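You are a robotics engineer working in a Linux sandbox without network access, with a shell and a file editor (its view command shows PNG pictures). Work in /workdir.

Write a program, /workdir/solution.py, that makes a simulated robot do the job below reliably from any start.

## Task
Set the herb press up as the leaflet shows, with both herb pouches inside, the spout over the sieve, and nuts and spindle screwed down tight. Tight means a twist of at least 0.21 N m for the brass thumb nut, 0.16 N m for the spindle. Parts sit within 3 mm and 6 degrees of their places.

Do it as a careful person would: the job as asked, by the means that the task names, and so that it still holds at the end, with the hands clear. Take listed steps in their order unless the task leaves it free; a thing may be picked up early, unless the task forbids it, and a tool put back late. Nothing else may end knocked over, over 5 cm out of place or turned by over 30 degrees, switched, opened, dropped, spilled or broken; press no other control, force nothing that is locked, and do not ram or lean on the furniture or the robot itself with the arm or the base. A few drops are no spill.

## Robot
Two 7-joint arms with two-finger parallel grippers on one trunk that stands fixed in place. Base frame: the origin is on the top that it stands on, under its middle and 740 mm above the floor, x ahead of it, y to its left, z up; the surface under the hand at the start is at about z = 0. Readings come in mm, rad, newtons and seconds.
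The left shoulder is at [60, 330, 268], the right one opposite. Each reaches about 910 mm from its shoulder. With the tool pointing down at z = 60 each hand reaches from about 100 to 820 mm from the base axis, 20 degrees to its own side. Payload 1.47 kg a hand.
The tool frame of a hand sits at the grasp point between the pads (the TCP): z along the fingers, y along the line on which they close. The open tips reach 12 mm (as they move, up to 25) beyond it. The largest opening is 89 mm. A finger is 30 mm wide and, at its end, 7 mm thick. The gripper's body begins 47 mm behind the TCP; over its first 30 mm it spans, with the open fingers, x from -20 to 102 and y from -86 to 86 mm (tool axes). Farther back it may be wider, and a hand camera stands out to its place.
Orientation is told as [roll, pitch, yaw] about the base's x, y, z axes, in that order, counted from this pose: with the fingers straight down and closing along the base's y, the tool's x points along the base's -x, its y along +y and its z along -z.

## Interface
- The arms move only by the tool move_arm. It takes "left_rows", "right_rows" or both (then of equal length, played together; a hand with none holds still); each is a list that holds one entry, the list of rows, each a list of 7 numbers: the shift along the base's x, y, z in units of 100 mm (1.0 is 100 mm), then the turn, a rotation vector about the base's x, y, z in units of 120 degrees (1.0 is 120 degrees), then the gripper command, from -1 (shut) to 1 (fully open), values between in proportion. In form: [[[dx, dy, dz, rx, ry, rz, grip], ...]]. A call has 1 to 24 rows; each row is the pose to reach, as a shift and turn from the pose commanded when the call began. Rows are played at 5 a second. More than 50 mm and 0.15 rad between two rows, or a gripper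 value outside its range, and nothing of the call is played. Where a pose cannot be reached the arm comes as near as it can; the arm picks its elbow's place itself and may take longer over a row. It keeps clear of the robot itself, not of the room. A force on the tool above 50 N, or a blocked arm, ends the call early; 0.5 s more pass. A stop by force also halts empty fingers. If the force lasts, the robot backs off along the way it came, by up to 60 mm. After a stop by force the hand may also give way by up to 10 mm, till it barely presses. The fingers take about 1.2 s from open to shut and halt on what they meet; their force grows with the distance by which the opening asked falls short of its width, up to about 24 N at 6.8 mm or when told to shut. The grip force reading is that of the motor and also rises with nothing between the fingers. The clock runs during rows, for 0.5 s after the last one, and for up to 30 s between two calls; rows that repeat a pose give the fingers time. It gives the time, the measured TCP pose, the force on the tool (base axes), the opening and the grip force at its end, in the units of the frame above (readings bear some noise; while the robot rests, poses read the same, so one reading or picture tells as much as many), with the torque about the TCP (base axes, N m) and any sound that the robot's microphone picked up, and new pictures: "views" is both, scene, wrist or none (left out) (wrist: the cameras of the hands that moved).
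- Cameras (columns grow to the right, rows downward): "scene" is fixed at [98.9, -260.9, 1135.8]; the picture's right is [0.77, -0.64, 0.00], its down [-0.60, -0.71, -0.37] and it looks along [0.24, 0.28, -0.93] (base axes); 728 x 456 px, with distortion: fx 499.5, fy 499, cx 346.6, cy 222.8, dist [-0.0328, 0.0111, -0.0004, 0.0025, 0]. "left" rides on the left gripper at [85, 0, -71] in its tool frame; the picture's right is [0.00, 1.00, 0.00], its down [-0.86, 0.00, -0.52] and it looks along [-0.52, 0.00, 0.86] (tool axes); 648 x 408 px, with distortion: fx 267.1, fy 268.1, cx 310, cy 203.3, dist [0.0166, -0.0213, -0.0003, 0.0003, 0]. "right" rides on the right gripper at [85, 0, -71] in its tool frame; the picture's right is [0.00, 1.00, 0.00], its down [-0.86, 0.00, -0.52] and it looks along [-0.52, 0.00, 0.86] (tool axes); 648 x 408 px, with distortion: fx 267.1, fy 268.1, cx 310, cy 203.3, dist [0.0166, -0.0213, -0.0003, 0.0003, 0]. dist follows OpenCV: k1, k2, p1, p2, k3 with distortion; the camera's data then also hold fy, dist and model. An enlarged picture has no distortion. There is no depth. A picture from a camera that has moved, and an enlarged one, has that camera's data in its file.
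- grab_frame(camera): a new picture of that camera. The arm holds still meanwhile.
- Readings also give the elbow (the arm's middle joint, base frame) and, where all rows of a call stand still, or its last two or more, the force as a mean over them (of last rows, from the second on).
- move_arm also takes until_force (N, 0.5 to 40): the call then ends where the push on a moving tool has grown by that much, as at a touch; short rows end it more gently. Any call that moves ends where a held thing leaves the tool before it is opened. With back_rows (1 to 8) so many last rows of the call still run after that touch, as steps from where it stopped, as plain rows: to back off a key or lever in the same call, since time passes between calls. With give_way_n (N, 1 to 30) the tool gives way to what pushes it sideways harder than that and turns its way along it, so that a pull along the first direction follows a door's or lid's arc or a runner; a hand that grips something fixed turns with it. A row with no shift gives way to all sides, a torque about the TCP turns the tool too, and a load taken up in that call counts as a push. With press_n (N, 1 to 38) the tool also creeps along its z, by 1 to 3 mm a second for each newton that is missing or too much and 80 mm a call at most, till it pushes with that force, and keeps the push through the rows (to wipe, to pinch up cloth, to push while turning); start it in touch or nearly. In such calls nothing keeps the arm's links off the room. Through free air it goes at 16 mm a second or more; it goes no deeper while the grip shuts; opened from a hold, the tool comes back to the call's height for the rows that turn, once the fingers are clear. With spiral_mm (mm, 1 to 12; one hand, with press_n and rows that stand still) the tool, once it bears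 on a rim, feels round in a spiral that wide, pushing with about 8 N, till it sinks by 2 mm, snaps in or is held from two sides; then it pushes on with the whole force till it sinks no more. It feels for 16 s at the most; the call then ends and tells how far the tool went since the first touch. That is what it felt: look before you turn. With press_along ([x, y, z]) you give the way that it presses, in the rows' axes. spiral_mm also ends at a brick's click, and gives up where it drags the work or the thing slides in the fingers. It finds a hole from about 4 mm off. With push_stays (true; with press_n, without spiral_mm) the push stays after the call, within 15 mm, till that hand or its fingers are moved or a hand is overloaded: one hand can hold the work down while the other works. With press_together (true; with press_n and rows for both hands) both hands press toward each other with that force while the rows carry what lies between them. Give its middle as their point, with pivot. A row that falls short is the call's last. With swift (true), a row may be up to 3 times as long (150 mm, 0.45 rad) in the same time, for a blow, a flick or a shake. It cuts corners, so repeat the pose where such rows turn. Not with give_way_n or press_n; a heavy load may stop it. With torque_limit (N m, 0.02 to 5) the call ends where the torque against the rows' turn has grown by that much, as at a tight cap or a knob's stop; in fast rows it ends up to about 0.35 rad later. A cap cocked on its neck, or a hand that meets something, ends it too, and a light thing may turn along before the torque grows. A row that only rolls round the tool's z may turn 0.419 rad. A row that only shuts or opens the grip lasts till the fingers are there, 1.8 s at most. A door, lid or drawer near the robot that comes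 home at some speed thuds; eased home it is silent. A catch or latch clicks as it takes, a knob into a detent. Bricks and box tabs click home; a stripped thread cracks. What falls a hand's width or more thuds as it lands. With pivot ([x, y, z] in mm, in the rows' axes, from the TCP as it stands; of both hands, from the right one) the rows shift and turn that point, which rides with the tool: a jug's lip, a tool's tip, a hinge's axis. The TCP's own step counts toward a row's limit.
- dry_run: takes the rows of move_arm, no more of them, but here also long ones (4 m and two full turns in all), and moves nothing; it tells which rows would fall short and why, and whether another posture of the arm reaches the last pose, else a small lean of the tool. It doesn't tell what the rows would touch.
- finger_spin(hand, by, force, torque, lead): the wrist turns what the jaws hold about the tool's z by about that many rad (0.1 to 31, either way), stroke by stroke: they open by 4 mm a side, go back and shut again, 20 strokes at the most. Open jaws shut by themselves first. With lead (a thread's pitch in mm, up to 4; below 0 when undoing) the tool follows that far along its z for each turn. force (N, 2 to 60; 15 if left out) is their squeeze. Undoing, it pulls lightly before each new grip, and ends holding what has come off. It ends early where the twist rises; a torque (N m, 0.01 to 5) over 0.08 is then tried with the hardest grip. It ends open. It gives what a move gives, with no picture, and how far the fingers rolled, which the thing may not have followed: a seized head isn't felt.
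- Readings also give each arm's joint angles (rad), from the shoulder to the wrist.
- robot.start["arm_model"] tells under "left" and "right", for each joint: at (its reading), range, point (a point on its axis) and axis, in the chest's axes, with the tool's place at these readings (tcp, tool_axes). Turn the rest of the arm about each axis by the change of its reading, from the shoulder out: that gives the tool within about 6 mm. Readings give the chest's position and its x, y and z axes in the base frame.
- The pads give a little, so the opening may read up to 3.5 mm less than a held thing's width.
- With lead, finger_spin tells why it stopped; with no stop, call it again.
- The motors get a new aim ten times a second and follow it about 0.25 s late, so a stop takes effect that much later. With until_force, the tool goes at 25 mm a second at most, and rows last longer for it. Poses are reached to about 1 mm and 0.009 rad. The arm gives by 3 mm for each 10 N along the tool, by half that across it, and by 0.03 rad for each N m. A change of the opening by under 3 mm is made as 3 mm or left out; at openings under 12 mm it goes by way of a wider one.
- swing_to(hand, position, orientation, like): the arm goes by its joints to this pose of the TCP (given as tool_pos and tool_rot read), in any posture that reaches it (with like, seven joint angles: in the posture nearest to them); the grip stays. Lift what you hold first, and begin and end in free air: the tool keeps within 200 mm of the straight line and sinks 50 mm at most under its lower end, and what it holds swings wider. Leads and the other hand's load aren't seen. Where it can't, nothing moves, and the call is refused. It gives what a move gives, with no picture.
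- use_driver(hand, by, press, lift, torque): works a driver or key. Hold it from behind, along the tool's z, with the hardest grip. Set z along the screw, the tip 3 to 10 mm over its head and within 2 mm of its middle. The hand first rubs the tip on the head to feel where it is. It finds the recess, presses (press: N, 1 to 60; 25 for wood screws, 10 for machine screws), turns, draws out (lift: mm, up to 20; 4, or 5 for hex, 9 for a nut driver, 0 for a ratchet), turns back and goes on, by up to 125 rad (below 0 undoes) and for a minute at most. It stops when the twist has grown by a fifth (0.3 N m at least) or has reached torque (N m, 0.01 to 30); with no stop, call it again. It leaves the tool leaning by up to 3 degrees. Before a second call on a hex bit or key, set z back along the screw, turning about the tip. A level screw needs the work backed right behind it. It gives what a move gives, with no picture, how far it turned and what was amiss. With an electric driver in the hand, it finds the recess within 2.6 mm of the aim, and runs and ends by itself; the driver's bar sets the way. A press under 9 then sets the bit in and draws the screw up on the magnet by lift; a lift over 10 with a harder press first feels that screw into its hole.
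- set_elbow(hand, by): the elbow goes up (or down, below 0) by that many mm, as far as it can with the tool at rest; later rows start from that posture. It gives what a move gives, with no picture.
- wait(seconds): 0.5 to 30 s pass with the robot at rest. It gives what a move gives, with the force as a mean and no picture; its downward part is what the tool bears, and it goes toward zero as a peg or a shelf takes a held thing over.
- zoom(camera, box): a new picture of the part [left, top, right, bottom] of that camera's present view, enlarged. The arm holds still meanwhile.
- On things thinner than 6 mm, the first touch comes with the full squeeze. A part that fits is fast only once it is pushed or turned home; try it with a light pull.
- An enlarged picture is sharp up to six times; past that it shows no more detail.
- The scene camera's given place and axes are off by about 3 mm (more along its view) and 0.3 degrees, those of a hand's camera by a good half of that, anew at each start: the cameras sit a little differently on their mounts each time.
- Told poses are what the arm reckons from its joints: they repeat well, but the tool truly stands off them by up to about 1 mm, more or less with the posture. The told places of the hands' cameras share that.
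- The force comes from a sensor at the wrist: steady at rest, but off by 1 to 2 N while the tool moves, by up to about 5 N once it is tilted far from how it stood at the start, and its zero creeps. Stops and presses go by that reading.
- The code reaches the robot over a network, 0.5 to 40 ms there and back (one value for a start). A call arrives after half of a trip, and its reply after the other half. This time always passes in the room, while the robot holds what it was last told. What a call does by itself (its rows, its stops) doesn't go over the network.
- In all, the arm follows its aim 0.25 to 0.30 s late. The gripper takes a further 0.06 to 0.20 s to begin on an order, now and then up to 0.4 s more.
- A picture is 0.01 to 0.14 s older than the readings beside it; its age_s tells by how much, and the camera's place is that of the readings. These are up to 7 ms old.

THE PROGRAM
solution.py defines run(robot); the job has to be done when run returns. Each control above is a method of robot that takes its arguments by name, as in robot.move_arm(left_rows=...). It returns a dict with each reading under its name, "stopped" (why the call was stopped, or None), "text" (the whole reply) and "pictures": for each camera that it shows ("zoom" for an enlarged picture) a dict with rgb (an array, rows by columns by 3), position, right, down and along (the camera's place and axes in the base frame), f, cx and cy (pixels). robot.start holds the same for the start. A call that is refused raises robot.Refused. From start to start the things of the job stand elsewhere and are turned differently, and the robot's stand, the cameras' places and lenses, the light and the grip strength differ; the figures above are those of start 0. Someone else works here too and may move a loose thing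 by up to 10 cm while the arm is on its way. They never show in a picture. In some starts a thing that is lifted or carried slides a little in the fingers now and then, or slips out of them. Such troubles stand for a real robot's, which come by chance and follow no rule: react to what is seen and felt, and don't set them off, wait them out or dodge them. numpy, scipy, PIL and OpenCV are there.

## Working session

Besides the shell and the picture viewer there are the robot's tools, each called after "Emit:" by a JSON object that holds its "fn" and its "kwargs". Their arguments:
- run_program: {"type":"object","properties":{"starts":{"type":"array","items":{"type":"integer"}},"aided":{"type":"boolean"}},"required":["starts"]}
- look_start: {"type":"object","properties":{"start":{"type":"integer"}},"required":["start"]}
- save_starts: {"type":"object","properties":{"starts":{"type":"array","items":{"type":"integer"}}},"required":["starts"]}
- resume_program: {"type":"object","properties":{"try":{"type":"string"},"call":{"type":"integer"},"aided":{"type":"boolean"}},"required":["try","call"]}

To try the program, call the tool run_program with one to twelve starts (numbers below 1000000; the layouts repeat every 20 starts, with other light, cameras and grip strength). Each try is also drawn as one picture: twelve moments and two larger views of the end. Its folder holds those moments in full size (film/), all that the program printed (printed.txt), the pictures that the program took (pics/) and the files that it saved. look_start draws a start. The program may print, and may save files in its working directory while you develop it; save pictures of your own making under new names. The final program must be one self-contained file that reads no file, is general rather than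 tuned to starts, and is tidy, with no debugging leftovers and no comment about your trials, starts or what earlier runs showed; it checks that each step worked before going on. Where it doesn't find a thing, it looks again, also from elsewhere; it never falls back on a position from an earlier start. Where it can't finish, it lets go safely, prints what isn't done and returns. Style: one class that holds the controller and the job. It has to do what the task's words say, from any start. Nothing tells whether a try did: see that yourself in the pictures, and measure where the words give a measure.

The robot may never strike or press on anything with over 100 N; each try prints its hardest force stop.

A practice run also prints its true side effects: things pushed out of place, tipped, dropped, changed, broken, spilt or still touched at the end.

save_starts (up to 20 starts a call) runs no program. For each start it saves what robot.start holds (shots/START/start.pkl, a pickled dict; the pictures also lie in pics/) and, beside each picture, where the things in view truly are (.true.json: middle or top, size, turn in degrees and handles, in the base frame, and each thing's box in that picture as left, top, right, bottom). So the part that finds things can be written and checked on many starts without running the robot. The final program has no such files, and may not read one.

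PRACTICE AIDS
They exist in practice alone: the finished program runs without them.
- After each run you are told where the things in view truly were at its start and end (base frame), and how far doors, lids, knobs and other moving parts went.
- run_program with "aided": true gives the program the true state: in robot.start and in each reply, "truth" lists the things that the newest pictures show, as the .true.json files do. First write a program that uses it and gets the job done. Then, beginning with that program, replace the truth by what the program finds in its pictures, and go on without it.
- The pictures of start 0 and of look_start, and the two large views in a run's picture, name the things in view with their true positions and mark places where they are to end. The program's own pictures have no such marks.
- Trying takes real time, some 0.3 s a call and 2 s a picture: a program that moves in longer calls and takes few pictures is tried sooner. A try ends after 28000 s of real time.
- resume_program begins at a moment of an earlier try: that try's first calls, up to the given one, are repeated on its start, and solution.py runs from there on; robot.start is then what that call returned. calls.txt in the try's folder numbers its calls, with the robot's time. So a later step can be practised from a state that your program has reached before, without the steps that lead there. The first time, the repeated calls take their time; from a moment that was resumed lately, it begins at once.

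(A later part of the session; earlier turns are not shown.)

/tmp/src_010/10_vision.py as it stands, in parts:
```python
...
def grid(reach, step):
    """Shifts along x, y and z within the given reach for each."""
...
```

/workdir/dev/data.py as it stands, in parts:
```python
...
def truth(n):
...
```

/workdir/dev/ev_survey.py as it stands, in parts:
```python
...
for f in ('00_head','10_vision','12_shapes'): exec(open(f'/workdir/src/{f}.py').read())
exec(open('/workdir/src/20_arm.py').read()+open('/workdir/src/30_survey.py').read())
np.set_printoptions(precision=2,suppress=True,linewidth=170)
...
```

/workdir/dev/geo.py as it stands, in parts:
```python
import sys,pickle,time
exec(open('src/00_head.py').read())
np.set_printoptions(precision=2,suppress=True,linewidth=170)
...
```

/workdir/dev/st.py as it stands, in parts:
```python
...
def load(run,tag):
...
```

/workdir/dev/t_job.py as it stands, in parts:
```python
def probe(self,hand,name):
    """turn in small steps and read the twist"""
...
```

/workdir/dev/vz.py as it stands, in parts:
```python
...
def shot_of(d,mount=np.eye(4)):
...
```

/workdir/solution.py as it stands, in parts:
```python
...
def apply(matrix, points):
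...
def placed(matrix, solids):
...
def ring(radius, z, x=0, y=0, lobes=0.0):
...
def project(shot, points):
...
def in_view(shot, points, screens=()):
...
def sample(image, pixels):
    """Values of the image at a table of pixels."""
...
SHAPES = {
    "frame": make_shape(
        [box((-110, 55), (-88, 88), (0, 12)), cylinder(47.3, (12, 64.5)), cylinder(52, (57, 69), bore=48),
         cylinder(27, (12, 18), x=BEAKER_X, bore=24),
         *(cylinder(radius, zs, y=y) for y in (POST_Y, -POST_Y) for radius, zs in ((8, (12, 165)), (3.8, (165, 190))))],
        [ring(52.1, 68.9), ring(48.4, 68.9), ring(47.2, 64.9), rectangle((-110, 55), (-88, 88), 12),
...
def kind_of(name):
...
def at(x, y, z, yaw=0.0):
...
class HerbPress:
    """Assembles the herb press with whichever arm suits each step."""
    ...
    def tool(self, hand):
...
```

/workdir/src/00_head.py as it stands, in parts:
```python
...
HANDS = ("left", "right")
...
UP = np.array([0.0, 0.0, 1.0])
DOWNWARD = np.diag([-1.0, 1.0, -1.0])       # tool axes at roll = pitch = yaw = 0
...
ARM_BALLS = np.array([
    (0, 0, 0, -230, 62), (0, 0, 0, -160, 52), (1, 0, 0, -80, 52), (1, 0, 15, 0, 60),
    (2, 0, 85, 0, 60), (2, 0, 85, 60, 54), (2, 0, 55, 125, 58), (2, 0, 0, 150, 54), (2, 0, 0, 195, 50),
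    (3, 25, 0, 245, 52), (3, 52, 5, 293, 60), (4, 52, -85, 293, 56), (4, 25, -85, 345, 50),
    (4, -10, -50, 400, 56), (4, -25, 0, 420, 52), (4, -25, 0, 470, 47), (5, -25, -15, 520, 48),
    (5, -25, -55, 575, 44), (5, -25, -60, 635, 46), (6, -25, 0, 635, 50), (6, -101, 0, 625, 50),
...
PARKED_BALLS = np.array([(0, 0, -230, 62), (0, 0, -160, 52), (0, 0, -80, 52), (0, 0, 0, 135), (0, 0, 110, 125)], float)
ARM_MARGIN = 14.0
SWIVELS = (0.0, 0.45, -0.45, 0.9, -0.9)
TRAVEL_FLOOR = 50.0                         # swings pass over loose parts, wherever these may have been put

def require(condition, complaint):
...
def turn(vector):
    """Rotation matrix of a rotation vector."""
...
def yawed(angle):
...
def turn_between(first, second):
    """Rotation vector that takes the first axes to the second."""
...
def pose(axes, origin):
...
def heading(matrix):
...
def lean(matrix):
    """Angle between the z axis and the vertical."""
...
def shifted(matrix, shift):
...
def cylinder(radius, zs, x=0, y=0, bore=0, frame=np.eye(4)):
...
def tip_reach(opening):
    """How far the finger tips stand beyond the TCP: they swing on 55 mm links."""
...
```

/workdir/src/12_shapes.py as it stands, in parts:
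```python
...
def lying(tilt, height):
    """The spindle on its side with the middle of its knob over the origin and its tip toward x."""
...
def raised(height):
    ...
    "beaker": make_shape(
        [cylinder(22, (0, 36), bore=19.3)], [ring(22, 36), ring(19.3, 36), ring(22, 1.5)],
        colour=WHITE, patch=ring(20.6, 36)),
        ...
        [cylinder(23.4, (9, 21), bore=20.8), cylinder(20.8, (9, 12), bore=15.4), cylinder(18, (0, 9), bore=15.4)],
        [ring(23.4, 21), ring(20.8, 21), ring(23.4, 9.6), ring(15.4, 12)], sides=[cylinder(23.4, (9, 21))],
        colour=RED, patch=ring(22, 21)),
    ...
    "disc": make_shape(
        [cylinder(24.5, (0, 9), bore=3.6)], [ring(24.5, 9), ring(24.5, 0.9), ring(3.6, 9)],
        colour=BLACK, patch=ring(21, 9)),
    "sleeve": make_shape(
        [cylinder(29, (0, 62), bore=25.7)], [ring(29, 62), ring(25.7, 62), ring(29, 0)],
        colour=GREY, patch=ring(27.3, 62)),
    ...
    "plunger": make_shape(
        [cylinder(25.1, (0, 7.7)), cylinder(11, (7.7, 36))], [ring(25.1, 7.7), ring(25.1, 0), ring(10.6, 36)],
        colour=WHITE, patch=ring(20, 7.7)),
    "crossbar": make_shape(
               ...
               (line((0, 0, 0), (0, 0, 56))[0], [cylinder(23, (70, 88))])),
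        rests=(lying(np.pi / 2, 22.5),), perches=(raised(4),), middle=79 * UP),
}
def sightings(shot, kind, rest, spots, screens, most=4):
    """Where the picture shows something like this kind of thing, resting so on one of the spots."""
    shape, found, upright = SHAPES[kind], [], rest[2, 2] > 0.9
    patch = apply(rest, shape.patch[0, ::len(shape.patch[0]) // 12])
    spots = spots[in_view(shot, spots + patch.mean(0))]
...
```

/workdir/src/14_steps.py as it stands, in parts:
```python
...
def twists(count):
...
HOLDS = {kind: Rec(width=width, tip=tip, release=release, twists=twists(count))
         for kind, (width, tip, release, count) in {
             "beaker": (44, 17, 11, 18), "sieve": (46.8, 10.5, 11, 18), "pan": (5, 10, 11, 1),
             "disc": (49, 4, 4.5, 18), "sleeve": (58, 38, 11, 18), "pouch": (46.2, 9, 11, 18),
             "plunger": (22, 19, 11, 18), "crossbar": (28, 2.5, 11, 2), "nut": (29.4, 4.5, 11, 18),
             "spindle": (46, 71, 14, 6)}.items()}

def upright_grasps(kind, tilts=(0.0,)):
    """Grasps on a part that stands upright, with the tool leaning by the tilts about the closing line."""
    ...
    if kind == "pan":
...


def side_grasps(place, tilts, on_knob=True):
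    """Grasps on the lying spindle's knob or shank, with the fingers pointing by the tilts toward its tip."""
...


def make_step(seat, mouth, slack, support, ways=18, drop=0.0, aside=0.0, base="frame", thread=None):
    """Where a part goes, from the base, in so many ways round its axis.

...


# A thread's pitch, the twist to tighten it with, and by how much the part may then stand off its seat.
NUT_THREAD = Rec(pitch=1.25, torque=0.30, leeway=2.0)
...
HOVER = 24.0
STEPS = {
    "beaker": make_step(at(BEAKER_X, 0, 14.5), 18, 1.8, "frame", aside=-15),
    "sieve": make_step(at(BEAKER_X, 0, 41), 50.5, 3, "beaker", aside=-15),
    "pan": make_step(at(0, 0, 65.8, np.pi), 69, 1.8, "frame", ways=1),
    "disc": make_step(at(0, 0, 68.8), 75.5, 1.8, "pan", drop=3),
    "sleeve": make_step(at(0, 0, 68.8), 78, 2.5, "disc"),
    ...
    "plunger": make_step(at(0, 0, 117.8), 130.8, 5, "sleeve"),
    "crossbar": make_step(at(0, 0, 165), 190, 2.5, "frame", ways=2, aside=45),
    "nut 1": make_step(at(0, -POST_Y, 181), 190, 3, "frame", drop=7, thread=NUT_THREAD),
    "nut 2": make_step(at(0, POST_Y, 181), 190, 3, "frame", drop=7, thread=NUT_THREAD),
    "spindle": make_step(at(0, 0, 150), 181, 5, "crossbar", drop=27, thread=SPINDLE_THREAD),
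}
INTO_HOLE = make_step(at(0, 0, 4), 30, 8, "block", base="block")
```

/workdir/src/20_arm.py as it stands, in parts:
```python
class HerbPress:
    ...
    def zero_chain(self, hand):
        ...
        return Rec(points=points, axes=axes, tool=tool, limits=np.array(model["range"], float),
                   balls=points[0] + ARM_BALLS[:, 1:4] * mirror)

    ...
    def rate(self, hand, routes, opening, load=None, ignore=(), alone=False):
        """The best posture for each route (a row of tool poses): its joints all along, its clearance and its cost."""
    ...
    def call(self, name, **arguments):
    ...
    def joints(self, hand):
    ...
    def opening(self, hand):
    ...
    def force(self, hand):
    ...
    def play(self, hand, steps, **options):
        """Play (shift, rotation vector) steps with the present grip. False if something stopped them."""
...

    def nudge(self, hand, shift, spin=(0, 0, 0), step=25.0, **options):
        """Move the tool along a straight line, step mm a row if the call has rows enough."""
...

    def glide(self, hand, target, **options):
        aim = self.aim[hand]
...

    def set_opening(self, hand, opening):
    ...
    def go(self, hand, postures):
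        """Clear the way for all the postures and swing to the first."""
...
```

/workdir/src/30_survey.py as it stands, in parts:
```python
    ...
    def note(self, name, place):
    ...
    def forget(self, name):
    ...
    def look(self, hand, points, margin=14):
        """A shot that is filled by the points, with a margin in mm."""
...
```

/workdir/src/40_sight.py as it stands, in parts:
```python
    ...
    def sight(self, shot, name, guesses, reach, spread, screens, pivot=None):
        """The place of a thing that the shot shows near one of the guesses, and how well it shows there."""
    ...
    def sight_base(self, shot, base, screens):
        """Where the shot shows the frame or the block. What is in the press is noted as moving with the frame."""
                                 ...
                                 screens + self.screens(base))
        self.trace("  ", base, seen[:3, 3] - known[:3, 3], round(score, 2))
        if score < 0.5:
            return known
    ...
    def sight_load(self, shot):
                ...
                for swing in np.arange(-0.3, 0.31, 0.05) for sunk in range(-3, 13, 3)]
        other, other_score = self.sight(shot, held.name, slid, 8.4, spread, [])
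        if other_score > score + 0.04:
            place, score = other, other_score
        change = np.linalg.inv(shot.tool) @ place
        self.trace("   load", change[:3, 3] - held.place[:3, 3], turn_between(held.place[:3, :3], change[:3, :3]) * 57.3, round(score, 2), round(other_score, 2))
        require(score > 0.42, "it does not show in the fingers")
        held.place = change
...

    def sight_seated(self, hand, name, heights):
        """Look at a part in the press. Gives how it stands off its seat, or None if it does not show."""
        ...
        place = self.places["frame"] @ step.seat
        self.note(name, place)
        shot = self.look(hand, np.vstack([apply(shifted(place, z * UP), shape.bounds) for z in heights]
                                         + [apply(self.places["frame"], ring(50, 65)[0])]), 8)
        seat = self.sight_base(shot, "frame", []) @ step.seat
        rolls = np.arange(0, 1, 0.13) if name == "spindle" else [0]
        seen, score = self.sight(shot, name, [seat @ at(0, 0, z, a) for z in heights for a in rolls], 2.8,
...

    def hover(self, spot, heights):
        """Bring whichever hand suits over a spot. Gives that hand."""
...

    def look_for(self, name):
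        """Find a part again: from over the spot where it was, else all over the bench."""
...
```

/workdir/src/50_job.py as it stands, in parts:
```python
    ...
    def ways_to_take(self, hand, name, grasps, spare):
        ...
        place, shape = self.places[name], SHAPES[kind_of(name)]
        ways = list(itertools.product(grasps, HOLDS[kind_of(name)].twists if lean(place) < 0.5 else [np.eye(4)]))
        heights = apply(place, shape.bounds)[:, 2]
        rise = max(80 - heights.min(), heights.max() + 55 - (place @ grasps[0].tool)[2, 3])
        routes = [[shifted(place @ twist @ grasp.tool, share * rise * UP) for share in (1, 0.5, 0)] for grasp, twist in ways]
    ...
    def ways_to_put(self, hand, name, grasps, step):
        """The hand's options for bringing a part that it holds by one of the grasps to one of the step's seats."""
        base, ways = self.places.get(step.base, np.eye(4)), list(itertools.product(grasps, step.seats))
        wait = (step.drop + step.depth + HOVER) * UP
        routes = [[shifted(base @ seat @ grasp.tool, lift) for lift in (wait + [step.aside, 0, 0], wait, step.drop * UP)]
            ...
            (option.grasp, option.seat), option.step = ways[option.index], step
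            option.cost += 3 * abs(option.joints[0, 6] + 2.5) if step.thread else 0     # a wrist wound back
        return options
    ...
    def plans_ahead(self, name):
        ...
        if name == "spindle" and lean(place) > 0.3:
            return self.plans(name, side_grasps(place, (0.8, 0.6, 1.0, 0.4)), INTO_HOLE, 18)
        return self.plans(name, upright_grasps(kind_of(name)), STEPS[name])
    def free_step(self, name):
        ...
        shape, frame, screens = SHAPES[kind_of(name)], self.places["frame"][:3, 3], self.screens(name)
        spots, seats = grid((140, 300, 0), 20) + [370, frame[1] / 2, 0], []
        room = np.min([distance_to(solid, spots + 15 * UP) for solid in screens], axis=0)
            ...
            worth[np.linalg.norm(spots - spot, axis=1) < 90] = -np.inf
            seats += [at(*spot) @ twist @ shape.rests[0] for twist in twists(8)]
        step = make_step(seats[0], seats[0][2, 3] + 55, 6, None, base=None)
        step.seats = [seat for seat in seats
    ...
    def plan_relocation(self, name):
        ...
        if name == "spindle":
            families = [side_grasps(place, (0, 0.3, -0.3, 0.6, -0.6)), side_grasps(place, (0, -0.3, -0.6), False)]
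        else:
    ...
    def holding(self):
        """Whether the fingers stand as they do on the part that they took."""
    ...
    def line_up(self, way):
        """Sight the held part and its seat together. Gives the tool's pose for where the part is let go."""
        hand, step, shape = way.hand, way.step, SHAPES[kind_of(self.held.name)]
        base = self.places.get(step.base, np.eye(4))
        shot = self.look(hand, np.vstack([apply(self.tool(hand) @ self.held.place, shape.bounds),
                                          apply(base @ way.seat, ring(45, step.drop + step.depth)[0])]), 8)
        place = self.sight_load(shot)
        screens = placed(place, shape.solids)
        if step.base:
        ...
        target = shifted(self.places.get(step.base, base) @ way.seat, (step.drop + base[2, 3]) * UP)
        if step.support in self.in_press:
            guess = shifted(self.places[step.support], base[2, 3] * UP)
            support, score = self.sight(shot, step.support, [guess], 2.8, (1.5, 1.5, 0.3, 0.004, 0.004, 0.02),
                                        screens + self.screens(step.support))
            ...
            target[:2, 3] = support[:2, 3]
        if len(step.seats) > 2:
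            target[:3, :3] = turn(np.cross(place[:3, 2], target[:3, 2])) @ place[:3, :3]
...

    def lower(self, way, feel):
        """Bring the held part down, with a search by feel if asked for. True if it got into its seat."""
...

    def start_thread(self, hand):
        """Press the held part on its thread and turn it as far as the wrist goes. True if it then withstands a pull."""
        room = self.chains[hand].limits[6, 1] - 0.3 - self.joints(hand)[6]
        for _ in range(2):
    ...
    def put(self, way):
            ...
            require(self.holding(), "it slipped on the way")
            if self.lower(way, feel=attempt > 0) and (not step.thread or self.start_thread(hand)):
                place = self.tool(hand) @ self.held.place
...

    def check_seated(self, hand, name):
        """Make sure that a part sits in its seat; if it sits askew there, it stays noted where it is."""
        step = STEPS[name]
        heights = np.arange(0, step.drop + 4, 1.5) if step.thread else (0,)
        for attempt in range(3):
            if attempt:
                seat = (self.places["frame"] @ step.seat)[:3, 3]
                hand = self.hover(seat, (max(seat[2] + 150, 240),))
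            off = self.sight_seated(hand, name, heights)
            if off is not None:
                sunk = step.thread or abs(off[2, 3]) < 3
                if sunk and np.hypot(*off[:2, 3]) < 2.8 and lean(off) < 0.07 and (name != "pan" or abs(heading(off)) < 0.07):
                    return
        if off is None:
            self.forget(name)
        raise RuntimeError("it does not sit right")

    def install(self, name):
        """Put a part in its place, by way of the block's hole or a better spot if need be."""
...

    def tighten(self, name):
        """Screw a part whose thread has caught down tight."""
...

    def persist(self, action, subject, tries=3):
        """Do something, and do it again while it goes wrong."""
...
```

```bash
cd /workdir; cat > dev/an15.py <<'E'
exec(open('/workdir/dev/refine.py').read().split("if __name__")[0])
import solution as S
class R: pass
r=R(); r.start=pickle.load(open('/workdir/shots/0/start.pkl','rb')); H=S.HerbPress(r)
for h in ('left','right'): print(h,H.chains[h].axes[6]@H.chains[h].tool[:3,2])
for f in sorted(glob.glob('/workdir/runs/011_*/kept.pkl')):
    for i,d in enumerate(pickle.load(open(f,'rb'))):
        it=[(n,P) for n,P in d['items'] if kind_of(n)=='pouch' and P[2,3]>50]
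        if it and not d['held']:
            s=shot_of(d,d['mount']); sl=d['places']['sleeve']; out=[]
            for z in (78.6,98.6,118.6):
                pts=apply(at(*sl[:2,3],z),np.vstack([ring(17,20)[0],ring(10,20)[0]])); ok=in_view(s,pts,placed(sl,SHAPES['sleeve'].solids))
                v=sample(s.colour,project(s,pts[ok][None]))[0] if ok.any() else np.zeros((1,3))
                out.append((ok.sum(),np.percentile(v,10,axis=0).round(2),np.percentile(v,90,axis=0).round(2)))
            print(f[18:26],i,it[0][0],*out[:2] if it[0][0][-1]=='1' else out[1:2])
E
python dev/an15.py
```

```text
left -0.9999999999999997
right 0.9999999999999771
start12/ 40 pouch 1 (np.int64(49), array([-1.31,  0.07,  0.19], dtype=float32), array([-0.99,  0.11,  0.24], dtype=float32)) (np.int64(70), array([-1.28,  0.02,  0.08], dtype=float32), array([-0.64,  0.1 ,  0.24], dtype=float32))
start12/ 44 pouch 2 (np.int64(70), array([-0.81,  0.08,  0.22], dtype=float32), array([-0.52,  0.1 ,  0.26], dtype=float32))
start12/ 45 pouch 2 (np.int64(70), array([-0.7 ,  0.08,  0.22], dtype=float32), array([-0.4 ,  0.1 ,  0.26], dtype=float32))
start12/ 46 pouch 2 (np.int64(70), array([-0.62,  0.09,  0.22], dtype=float32), array([-0.36,  0.1 ,  0.26], dtype=float32))
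start12/ 47 pouch 2 (np.int64(67), array([-1.14,  0.07,  0.22], dtype=float32), array([-0.66,  0.1 ,  0.27], dtype=float32))
start12/ 48 pouch 2 (np.int64(54), array([-1.37,  0.07,  0.24], dtype=float32), array([-0.91,  0.09,  0.31], dtype=float32))
start14/ 43 pouch 1 (np.int64(54), array([-1.63,  0.07,  0.19], dtype=float32), array([-1.03,  0.09,  0.26], dtype=float32)) (np.int64(70), array([-1.58, -0.01, -0.01], dtype=float32), array([-0.38,  0.09,  0.26], dtype=float32))
start14/ 47 pouch 2 (np.int64(70), array([-0.74,  0.09,  0.22], dtype=float32), array([-0.4 ,  0.1 ,  0.27], dtype=float32))
start14/ 48 pouch 2 (np.int64(70), array([-0.6 ,  0.09,  0.22], dtype=float32), array([-0.33,  0.1 ,  0.26], dtype=float32))
start4/k 42 pouch 1 (np.int64(55), array([-1.03,  0.08,  0.17], dtype=float32), array([-0.75,  0.1 ,  0.21], dtype=float32)) (np.int64(70), array([-1.22, -0.  ,  0.04], dtype=float32), array([-0.54,  0.1 ,  0.21], dtype=float32))
start4/k 46 pouch 2 (np.int64(70), array([-0.97,  0.08,  0.23], dtype=float32), array([-0.48,  0.1 ,  0.27], dtype=float32))
start6/k 41 pouch 1 (np.int64(53), array([-0.95,  0.09,  0.2 ], dtype=float32), array([-0.67,  0.1 ,  0.23], dtype=float32)) (np.int64(70), array([-1.08,  0.03,  0.09], dtype=float32), array([-0.61,  0.1 ,  0.24], dtype=float32))
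start6/k 42 pouch 1 (np.int64(57), array([-0.82,  0.09,  0.19], dtype=float32), array([-0.65,  0.11,  0.22], dtype=float32)) (np.int64(70), array([-0.97,  0.04,  0.07], dtype=float32), array([-0.59,  0.1 ,  0.22], dtype=float32))
start6/k 46 pouch 2 (np.int64(70), array([-0.8 ,  0.08,  0.23], dtype=float32), array([-0.35,  0.1 ,  0.26], dtype=float32))
start6/k 47 pouch 2 (np.int64(70), array([-0.58,  0.09,  0.24], dtype=float32), array([-0.3 ,  0.1 ,  0.26], dtype=float32))
```

```bash
cd /workdir; python - <<'E'
def edit(p,*pairs):
    s=open(p).read()
    for a,b in pairs:
        if isinstance(a,tuple):
            i=s.index(a[0]); j=s.index(a[1],i) if a[1] else len(s); s=s[:i]+b+s[j:]
        else:
            assert s.count(a)==1,(p,a,s.count(a)); s=s.replace(a,b)
    open(p,'w').write(s)
open('dev/ed.py','w').write('''def edit(p,*pairs):
    p='/workdir/'+p; s=open(p).read()
    for a,b in pairs:
        if isinstance(a,tuple):
            i=s.index(a[0]); j=s.index(a[1],i) if a[1] else len(s); s=s[:i]+b+s[j:]
        else:
            assert s.count(a)==1,(p,a,s.count(a)); s=s.replace(a,b)
    open(p,'w').write(s)
''')
edit('src/12_shapes.py',
 ('ring(19.3, 36), ring(22, 1.5)]','ring(19.3, 36), ring(22, 2)]'),
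 ('ring(23.4, 9.6)','ring(23.4, 9.9)'),
 ('[ring(24.5, 9), ring(24.5, 0.9), ring(3.6, 9)]','[ring(24.4, 8.8), ring(24.45, 1), ring(3.6, 8.9)]'),
 ('[cylinder(29, (0, 62), bore=25.7)], [ring(29, 62), ring(25.7, 62), ring(29, 0)]','[cylinder(29, (0, 62), bore=25.9)], [ring(29, 62), ring(25.9, 62), ring(29, 0.2)]'),
 ('[cylinder(25.1, (0, 7.7)), cylinder(11, (7.7, 36))], [ring(25.1, 7.7), ring(25.1, 0), ring(10.6, 36)]','[cylinder(25, (0, 7.5)), cylinder(11, (7.5, 36))], [ring(25, 7.5), ring(25, 0.8), ring(10.3, 36)]'),
 ('ring(20, 7.7)','ring(20, 7.5)'))
edit('src/14_steps.py',
 (('def side_grasps','def make_step'),'''def slant_grasps(height, width, depth, slants):
    """Grasps across a round part at a height of its axis, the fingers pointing by the slants away from its foot."""
    return [Rec(tool=pose(turn([0, side * slant, 0]), height * UP) @ pose(DOWNWARD, (tip_reach(width) - depth) * UP),
                width=width, cost=1.0 * rank) for rank, slant in enumerate(slants) for side in (1, -1)]


def twists_of(kind, place):
    """The turns about its axis in which a part can be gripped: a lying one only with the fingers side by side."""
    if abs(place[2, 2]) > 0.7:
        return HOLDS[kind].twists
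    return [at(0, 0, 0, np.arctan2(place[2, 1], place[2, 0]) + half) for half in (0, np.pi)]


'''),
 (('# A thread','HOVER = '),'''# A thread's pitch, the twist to tighten it with, and from what height over its seat the part may begin to bear.
NUT_THREAD = Rec(pitch=1.25, torque=0.28, bears=0.8)
SPINDLE_THREAD = Rec(pitch=4.0, torque=0.23, bears=3.0)

# Sideways shifts with which a part is tried on its seat.
PECKS = [np.zeros(3)] + [yawed(k * np.pi / 3)[0] for k in (0, 3, 1, 4, 2, 5)]
'''),
 (('    "disc": make_step','    "crossbar": make'),'''    "disc": make_step(at(0, 0, 69.2), 75.5, 1.8, "pan", drop=2.6),
    "sleeve": make_step(at(0, 0, 70.3), 78.5, 2.5, "disc"),
    "pouch 1": make_step(at(0, 0, 78.6), 132.3, 2, "sleeve", drop=47),
    "pouch 2": make_step(at(0, 0, 98.6), 132.3, 2, "sleeve", drop=27),
    "plunger": make_step(at(0, 0, 118.6), 132.3, 5, "sleeve"),
'''),
 ('make_step(at(0, 0, 150), 181, 5, "crossbar", drop=27,','make_step(at(0, 0, 156), 183, 6, "crossbar", drop=21,'))
edit('src/20_arm.py',
 ('''                   balls=points[0] + ARM_BALLS[:, 1:4] * mirror)''','''                   balls=points[0] + ARM_BALLS[:, 1:4] * mirror, sense=np.sign(axes[6] @ tool[:3, 2]))'''),
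 (('    def nudge(','    def glide('),'''    def nudge(self, hand, shift, spin=(0, 0, 0), step=25.0, swing=0.12, **options):
        """Move the tool along a straight line, by step mm and swing rad a row if the call has rows enough."""
        shift, spin = np.asarray(shift, float), np.asarray(spin, float)
        count = int(np.ceil(np.clip(max(np.linalg.norm(shift) / step, np.linalg.norm(spin) / swing), 1, 23)))
        shares = [(k + 1) / count for k in range(count)] + [1.0]
        return self.play(hand, [(shift * share, spin * share) for share in shares], **options)

    def wrist(self, hand):
        """How far the wrist has rolled about the tool's z, in the sense that tightens."""
        return self.joints(hand)[6] * self.chains[hand].sense

    def roll(self, hand, angle, pitch=0.0, **options):
        """Roll the tool about its z, following a thread of that pitch. False if something stopped it."""
        half = self.aim[hand][:3, 2] * angle / 2
        return all(self.nudge(hand, half * pitch / (2 * np.pi), half, swing=0.36, **options) for _ in range(2))

'''))
edit('src/40_sight.py',
 ('''        other, other_score = self.sight(shot, held.name, slid, 8.4, spread, [])
        if other_score > score + 0.04:
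            place, score = other, other_score
''','''        other, other_score = self.sight(shot, held.name, slid, 5.6, spread, [])
        self.trace("   alternative", round(score, 2), round(other_score, 2), (other - place)[:3, 3]) if other_score > score + 0.03 else None
        if other_score > score + 0.1:
            place, score = other, other_score
'''),
 (', round(score, 2), round(other_score, 2))\n        require',', round(score, 2))\n        require'),
 (('    def sight_seated','    def hover'),'''    def seat_of(self, name):
        """A part's place in the press, centred on the part that takes it."""
        step = STEPS[name]
        seat = self.places["frame"] @ step.seat
        if step.support in self.in_press:
            seat[:2, 3] = self.places[step.support][:2, 3]
        return seat

    def sight_seated(self, hand, name, heights, reach, spread):
        """Look for a part at these heights over its seat and note it there. False if it does not show."""
        shape = SHAPES[kind_of(name)]
        self.note(name, self.seat_of(name))
        shot = self.look(hand, np.vstack([apply(self.places[name] @ raised(z), shape.bounds) for z in heights]
                                         + [apply(self.places["frame"], ring(50, 65)[0])]), 8)
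        error = raised(self.sight_base(shot, "frame", [])[2, 3])
        seat, screens = error @ self.seat_of(name), self.screens(name)
        if kind_of(name) == "pouch":
            top = apply(seat, shape.patch[0])
            yellow = sample(shot.colour, project(shot, top)[None])[0, in_view(shot, top, screens), 2] > 0.14
            self.trace("   seated", name, yellow.sum(), len(yellow))
            return len(yellow) > 10 and yellow.mean() > 0.8
        rolls = np.arange(0, 1, 0.13) if name == "spindle" else [0]
        seen, score = self.sight(shot, name, [seat @ at(0, 0, z, a) for z in heights for a in rolls], reach, spread, screens)
        self.note(name, np.linalg.inv(error) @ seen)
        self.trace("   seated", name, self.off_seat(name)[:3, 3], turn_between(np.eye(3), self.off_seat(name)[:3, :3]) * 57.3, round(score, 2))
        return score > 0.42

    def sight_screwed(self, hand, name):
        """How high a part stands over its seat on its thread."""
        heights = np.arange(-4 * STEPS[name].thread.bears, STEPS[name].drop + 6, 1.5)
        for attempt in range(3):
            hand = self.hover_seat(name) if attempt else hand
            if self.sight_seated(hand, name, heights, 0.7, (0.4, 0.4, 2, 0.02, 0.02, 0.1)):
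                return self.off_seat(name)[2, 3]
        return None

    def off_seat(self, name):
        return np.linalg.inv(self.places["frame"] @ STEPS[name].seat) @ self.places[name]

'''),
 ('''    def look_for(self''','''    def hover_seat(self, name):
        seat = self.seat_of(name)[:3, 3]
        return self.hover(seat + self.rng.uniform(-25, 25, 3), (max(seat[2] + 130, 240),))

    def look_for(self'''))
edit('src/50_job.py',
 ('''        ways = list(itertools.product(grasps, HOLDS[kind_of(name)].twists if lean(place) < 0.5 else [np.eye(4)]))
''','''        ways = [(grasp, twist) for grasp in grasps for twist in twists_of(kind_of(name), place)
                if lean(place @ twist @ grasp.tool) > 2]
'''),
 ('side_grasps(place, (0.8, 0.6, 1.0, 0.4)), INTO_HOLE','slant_grasps(*KNOB, (0.8, 1.0, 0.6, 1.2)), INTO_HOLE'),
 ('[side_grasps(place, (0, 0.3, -0.3, 0.6, -0.6)), side_grasps(place, (0, -0.3, -0.6), False)]','[slant_grasps(*KNOB, (1.57, 1.3, 1.9, 1.0, 2.2)), slant_grasps(*NECK, (1.57, 1.9, 2.2, 2.4))]'),
 ('''        self.note(name, place)
        return place @ way.twist @ way.grasp.tool
''','''        self.note(name, place)
        way.twist = min(twists_of(kind_of(name), place), key=lambda twist: np.linalg.norm(
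            turn_between(way.route[0][:3, :3], (place @ twist @ way.grasp.tool)[:3, :3])))
        return place @ way.twist @ way.grasp.tool
'''),
 ('abs(option.joints[0, 6] + 2.5) if step.thread','abs(option.joints[0, 6] * self.chains[hand].sense + 2.5) if step.thread'),
 (('        if step.support in self.in_press:\n            guess','        if len(step.seats) > 2'),'''        if step.support in self.in_press:
            target[:2, 3] = self.places[step.support][:2, 3]
'''),
 (('    def lower(','    def start_thread'),'''    def lower(self, way, spread):
        """Try the held part on its seat and on spots so far round it. True if it got in."""
        hand, step = way.hand, way.step
        goal = self.line_up(way)
        self.glide(hand, shifted(goal, (step.depth + HOVER) * UP))
        beyond = 0 if step.drop and not step.thread else 3
        for peck in PECKS:
            aim = shifted(goal, spread * peck)
            if not self.glide(hand, shifted(aim, (step.depth + 4) * UP), until_force=4):
                return False
            self.glide(hand, shifted(aim, -beyond * UP), step=1.2, until_force=3)
            self.trace("   down", self.tool(hand)[:3, 3] - goal[:3, 3], self.force(hand), self.opening(hand))
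            require(self.holding(), "it slipped over its seat")
            if self.tool(hand)[2, 3] < goal[2, 3] + step.slack:
                return True
            self.nudge(hand, 4 * UP)
        return False

'''),
 ('room = self.chains[hand].limits[6, 1] - 0.3 - self.joints(hand)[6]','room = WRIST_ROLL - self.wrist(hand)'),
 ('self.lower(way, feel=attempt > 0)','self.lower(way, 1 + 0.6 * attempt)'),
 (('    def check_seated','    def install'),'''    def check_seated(self, hand, name):
        """Make sure that a part sits in its seat; if it sits askew there, it stays noted where it is."""
        if STEPS[name].thread:
            if self.sight_screwed(hand, name) is not None:
                return
        else:
            for attempt in range(3):
                hand = self.hover_seat(name) if attempt else hand
                if self.sight_seated(hand, name, [0], 2.8, (1.5, 1.5, 0.4, 0.02, 0.02, 0.05)):
                    off = self.off_seat(name)
                    if np.hypot(*off[:2, 3]) < 2.8 and lean(off) < 0.07 and (name != "pan" or abs(heading(off)) < 0.06):
                        return
        if not self.sight_seated(hand, name, np.arange(0, 15, 1.5), 7, (3, 3, 2, 0.08, 0.08, 0.1)):
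            self.forget(name)
        raise RuntimeError("it does not sit right")

'''),
 (('    def tighten','    def persist'),'''    def reach_thread(self, name):
        """Bring open fingers round a part on its thread. Gives the hand, and how high the part stands over its seat."""
        hold, grasp = HOLDS[kind_of(name)], upright_grasps(kind_of(name))[0].tool
        routes = [[shifted(self.places[name] @ twist @ grasp, lift * UP) for lift in (50, 0)] for twist in hold.twists]
        ways = [way for hand in HANDS for way in self.rate(hand, routes, hold.width + 14, ignore=self.in_press, alone=True)]
        require(ways, "no arm reaches it")
        way = min(ways, key=lambda way: way.cost)
        hand, rolled = way.hand, np.tile(way.joints[0], (5, 1))
        rolled[1:, 6] = (-3, -1, 1, 3)
        self.go(hand, rolled)
        self.set_opening(hand, hold.width + hold.release)
        height = self.sight_screwed(hand, name)
        require(height is not None, "it does not show on its thread")
        self.go(hand, rolled)
        grips = [at(*self.places[name][:3, 3], heading(self.places[name])) @ twist @ grasp for twist in hold.twists]
        grip = min(grips, key=lambda grip: np.linalg.norm(turn_between(self.tool(hand)[:3, :3], grip[:3, :3])))
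        self.glide(hand, shifted(grip, 25 * UP))
        require(self.glide(hand, grip, until_force=5), "the fingers met something on the way down")
        return hand, height

    def tighten(self, name):
        """Screw a part whose thread has caught down: in long strokes while it runs freely, then to its twist."""
        hold, thread = HOLDS[kind_of(name)], STEPS[name].thread
        hand, height = self.reach_thread(name)
        free = (height - thread.bears) / thread.pitch * 2 * np.pi
        while free > 1:
            self.roll(hand, -np.floor((self.wrist(hand) + WRIST_ROLL) / (np.pi / 3)) * np.pi / 3)
            self.set_opening(hand, 0)
            stroke = min(free, WRIST_ROLL - self.wrist(hand))
            self.trace("   shut", self.opening(hand), self.force(hand), self.reading[hand + "_moment"])
            free = free - stroke if self.roll(hand, stroke, thread.pitch, torque_limit=0.15) else 0
            self.trace("   stroke", round(stroke, 2), round(free, 1), self.tool(hand)[:3, 3], self.wrist(hand), self.force(hand), self.reading[hand + "_moment"])
            self.set_opening(hand, hold.width + hold.release)
        for _ in range(3):
            stopped = self.call("finger_spin", hand=hand, by=16, force=20, torque=thread.torque, lead=thread.pitch)["stopped"]
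            self.trace("   spun", self.tool(hand)[:3, 3], self.reading[hand + "_tool_rot"], self.opening(hand), self.reading["text"].split("\\n")[-3:])
            if stopped:
                break
        self.aim[hand] = self.tool(hand)
        self.probe(hand, name)
        self.set_opening(hand, hold.width + hold.release)
        self.nudge(hand, 50 * UP)
        height = self.sight_screwed(hand, name)
        require(stopped and "twist" in stopped, "it did not come tight")
        require(height is not None and height < thread.bears + 1.5, "it binds before it is down")

'''))
edit('src/14_steps.py',('''def upright_grasps''','''# Where the spindle is held when it does not stand in a hole: height on its axis, width and depth of the grip.
KNOB, NECK = (79, 50, 10), (49, 11, 8)


def upright_grasps'''))
edit('src/00_head.py',('ARM_MARGIN = 14.0\n','ARM_MARGIN = 14.0\nWRIST_ROLL = 2.8\n'))
E
grep -n "KNOB" -B4 src/14_steps.py | head -20; ./build.sh t_job;  (timeout 560 python dev/t_plan.py 0 1 2 3 4 5 6 7 8 9 > /tmp/p1.txt 2>&1 &  timeout 560 python dev/t_plan.py 10 11 12 13 14 15 16 17 18 19 > /tmp/p2.txt 2>&1; wait); cat /tmp/p1.txt /tmp/p2.txt | sed 's/ tilt / t/g; s/MOVE //g' | sed -E 's/\[(beaker|sieve|disc|plunger|crossbar|pouch|pan)[^]]*\][^]]*\]\]/\1/g'
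```

```text
18-             "spindle": (46, 71, 14, 6)}.items()}
19-
20-
21-# Where the spindle is held when it does not stand in a hole: height on its axis, width and depth of the grip.
22:KNOB, NECK = (79, 50, 10), (49, 11, 8)
0 16 s 88 swings beaker !!beaker: the left arm finds no clear way sieve plunger spindle NONE [471. -46.]
1 16 s 81 swings beaker plunger spindle NONE [ 276. -116.]
2 8 s 74 swings disc spindle NONE [ 464. -476.]
3 17 s 88 swings pan plunger STAND l15/36 0.4
4 6 s 84 swings pouch STAND r24/36 0.6
5 8 s 89 swings pan r11/6 pouch crossbar STAND r34/26 0.6
6 7 s 87 swings disc disc r12/12 STAND l23/35 0.8
7 9 s 101 swings sieve plunger STAND l37/35 0.8
8 9 s 101 swings sieve disc STAND r21/24 0.8
9 13 s 97 swings beaker disc plunger crossbar STAND r9/26 0.6
10 15 s 90 swings sieve disc plunger crossbar spindle NONE [ 264. -354.]
11 14 s 112 swings sieve disc pouch 1 r14/30 plunger crossbar STAND r11/26 0.6
12 7 s 84 swings beaker l11/13 disc nut 2 r13/17
13 12 s 101 swings sieve disc plunger STAND l21/36 0.6
14 4 s 79 swings beaker r8/13 STAND r13/37 0.8
15 12 s 91 swings disc plunger crossbar nut 1 r12/17 spindle NONE [ 382. -267.]
16 6 s 67 swings sieve plunger l15/35 spindle NONE [ 475. -408.]
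17 8 s 88 swings sieve !!sieve: the left arm finds no clear way plunger STAND r2/26 0.6
18 6 s 87 swings disc nut 1 r14/17 STAND r27/31 0.4
19 9 s 97 swings sieve r13/18 pouch 2 ? plunger crossbar STAND r6/32 0.8
```

```bash
cd /workdir; python - <<'E'
exec(open('dev/ed.py').read())
edit('src/14_steps.py',('def twists_of','''def from_above(tool, width):
    """Whether a grip at this pose points down rather than sideways and keeps the finger tips off the bench."""
    return lean(tool) > 2 and tool[2, 3] + tool[2, 2] * tip_reach(width) - 15 * abs(tool[2, 0]) > 1


def twists_of'''))
edit('src/50_job.py',
 ('if lean(place @ twist @ grasp.tool) > 2]','if from_above(place @ twist @ grasp.tool, grasp.width)]'),
 ('''        heights = apply(place, shape.bounds)[:, 2]
''','''        if not ways:
            return []
        heights = apply(place, shape.bounds)[:, 2]
'''),
 ('''        base, ways = self.places.get(step.base, np.eye(4)), list(itertools.product(grasps, step.seats))
''','''        base = self.places.get(step.base, np.eye(4))
        ways = [(grasp, seat) for grasp in grasps for seat in step.seats if from_above(seat @ grasp.tool, grasp.width)]
        if not ways:
            return []
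'''),
 ('''            seats += [at(*spot) @ twist @ shape.rests[0] for twist in twists(8)]
''','''            seats += [at(*spot) @ twist @ rest @ roll for twist in twists(8) for roll in rolls]
'''),
 ('''        spots, seats = grid(''','''        rest = shape.rests[0]
        rolls = twists_of(kind_of(name), rest) if lean(rest) > 1 else [np.eye(4)]
        spots, seats = grid('''))
edit('src/12_shapes.py',
 ('rests=(lying(np.pi / 2, 22.5),)','rests=(lying(np.pi / 2, 22.5), pose(DOWNWARD, 86.5 * UP))'),
 ('upright = SHAPES[kind], [], rest[2, 2] > 0.9','upright = SHAPES[kind], [], abs(rest[2, 2]) > 0.9'))
E
./build.sh t_job;  (timeout 560 python dev/t_plan.py 0 1 2 10 > /tmp/p1.txt 2>&1 &  timeout 560 python dev/t_plan.py 15 16 17 19 > /tmp/p2.txt 2>&1; wait); cat /tmp/p1.txt /tmp/p2.txt | sed 's/ tilt / t/g; s/MOVE //g' | sed -E 's/\[(beaker|sieve|disc|plunger|crossbar|pouch|pan)[^]]*\][^]]*\]\]/\1/g'; python dev/an13.py 0 17; grep -h "found spindle" runs/007_start16/* 2>/dev/null | head -3; python - <<'E'
import sys; sys.path.insert(0,'dev')
from data import truth
print([t['raw'] for t in truth(16) if t['kind']=='spindle'][0])
E
```

```text
0 15 s 111 swings beaker !!beaker: the left arm finds no clear way sieve plunger [spindle [471. -46.] l21/51 t0.33 w11+16 to [589. 130.]] STAND l33/35 0.8
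1 15 s 105 swings beaker plunger [spindle [ 276. -116.] l26/59 t0.00 w50+16 to [510. 239.]] STAND l18/32 0.8
2 9 s 95 swings disc [spindle [ 464. -476.] r20/59 t0.00 w50+16 to [ 406. -326.]] STAND l31/35 0.8
10 15 s 107 swings sieve disc plunger crossbar [spindle [ 264. -354.] r52/51 t0.33 w50+16 to [ 326. -281.]] STAND r37/32 0.8
15 13 s 114 swings disc plunger crossbar nut 1 r12/17 [spindle [ 382. -267.] r24/45 t0.00 w11+16 to [349.  85.]] STAND r33/24 0.8
16 6 s 67 swings sieve plunger l15/35 spindle NONE [ 475. -408.]
17 11 s 92 swings sieve !!sieve: the left arm finds no clear way plunger [spindle [ 441. -474.] r16/44 t0.00 w50+16 to [271. 105.]] STAND r37/31 0.8
19 11 s 98 swings sieve r13/18 pouch 2 ? plunger crossbar [spindle [ 396. -436.] r6/39 t0.00 w50+16 to [291.  85.]] STAND r37/24 0.8
0
    the left arm finds no clear way 
      from [ 0.77 -0.61 -0.23  2.17 -0.13  1.57 -2.56] [333. 206. 368.] {'robot': 193, 'alone': 193, 'room': -27} 
      to [ 1.19 -0.41  0.    2.75  0.07  1.31  0.1 ] [114. 156. 125.] {'robot': 97, 'alone': 97} other [ 0.29 -0.24  0.04  2.09  0.    1.29 -2.63] [ 446. -199.  298.]
   beaker the left arm finds no clear way
17
    the left arm finds no clear way 
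      from [ 1.14  0.22 -0.01  2.15  0.    0.77 -2.01] [ 267. -110.  103.] {'robot': 82, 'alone': 82} 
      to [ 0.21 -0.85  0.45  2.99  0.53  1.48  0.23] [120. 209. 118.] {'robot': 7, 'alone': 7, 'room': 4} other [ 1.05 -0.49 -0.97  2.02  0.    1.61 -2.42] [ 403. -306.  324.]
   sieve the left arm finds no clear way
{'name': 'spindle', 'centre': [505.0, -389.0, 19.0], 'size': [52.0, 45.0, 88.0], 'yaw': -58.0, 'tilt': 80, 'foot_top_z': [-14.0, 53.0], 'box': [187, 151, 240, 201]}
```

```bash
cd /workdir; cat dev/ev_survey.py | head -40; python - <<'E'
import pickle,cv2,numpy as np
D=pickle.load(open('/workdir/runs/007_start16/data.pkl','rb'))
print(type(D),len(D))
L=D if isinstance(D,list) else D['shots']
ims=[cv2.resize(d['pic']['rgb'][:,:,::-1],(640,405)) for d in L[:6]]
cv2.imwrite('dev/a.png',np.vstack([np.hstack(ims[:3]),np.hstack(ims[3:6])]))
E
```

```text
import sys,time,pickle,glob
sys.path.insert(0,'/workdir/dev')
for f in ('00_head','10_vision','12_shapes'): exec(open(f'/workdir/src/{f}.py').read())
exec(open('/workdir/src/20_arm.py').read()+open('/workdir/src/30_survey.py').read())
np.set_printoptions(precision=2,suppress=True,linewidth=170)
from data import *
PARTS=("beaker","sieve","pan","disc","sleeve","pouch 1","pouch 2","plunger","crossbar","nut 1","nut 2","spindle")
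class R: pass
for n,D in surveys():
    if len(sys.argv)>1 and str(n) not in sys.argv[1].split(','): continue
    r=R(); r.start=pickle.load(open(f'/workdir/runs/007_start{n}/start.pkl','rb'))
    self=HerbPress(r); log={}
    self.trace=lambda *a: log.__setitem__(a[1] if a[0]=='found' else a[0],a[-1] if a[0]=='found' else round(a[1],2))
    S=[]
    for d in D:
        s=make_shot(d['pic'],np.eye(4)); s.screens=placed(d['tool'],hand_solids(89)[:-2]); s.hand=d['hand']; S.append(s)
    t0=time.time()
    m=self.find(S[2:4],['frame']); F=self.places['frame']
    self.solids["room"]=placed(F,ROOM); self.solids["col"]=[cylinder(62,(0,300),60,y) for y in (330,-330)]
    self.find_fixture(S,'leaflet'); self.find_fixture(S,'block'); t1=time.time()
    m+=self.find(S,PARTS)
    T=truth(n); f=[t for t in T if t['kind']=='frame'][0]['c']; T.append(dict(kind='block',c=f+[89.5,-290,0]))
    out=[]
    for name,P in self.places.items():
        k=kind_of(name); c=apply(P,[96 if k=='leaflet' else 0,0,44 if k=='spindle' else 0])
        e=min(np.linalg.norm(c[:2]-t['c'][:2]) for t in T if t['kind']==k)
        out.append(f"{name[:4]} {log[name]:.2f}/{e:.0f}"+('!!' if e>7 else ''))
    print(n,'missing',m,round(t1-t0),round(time.time()-t0),' '.join(out),flush=True)
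    if len(sys.argv)>2:
        exec(open('/workdir/dev/vz.py').read())
        for s,d in zip(S,D): s.rgb=d['pic']['rgb']
        sheet([draw(s,[(SHAPES[kind_of(k)],P) for k,P in self.places.items()]) for s in S[:4]],2,w=900)
<class 'list'> 8
```

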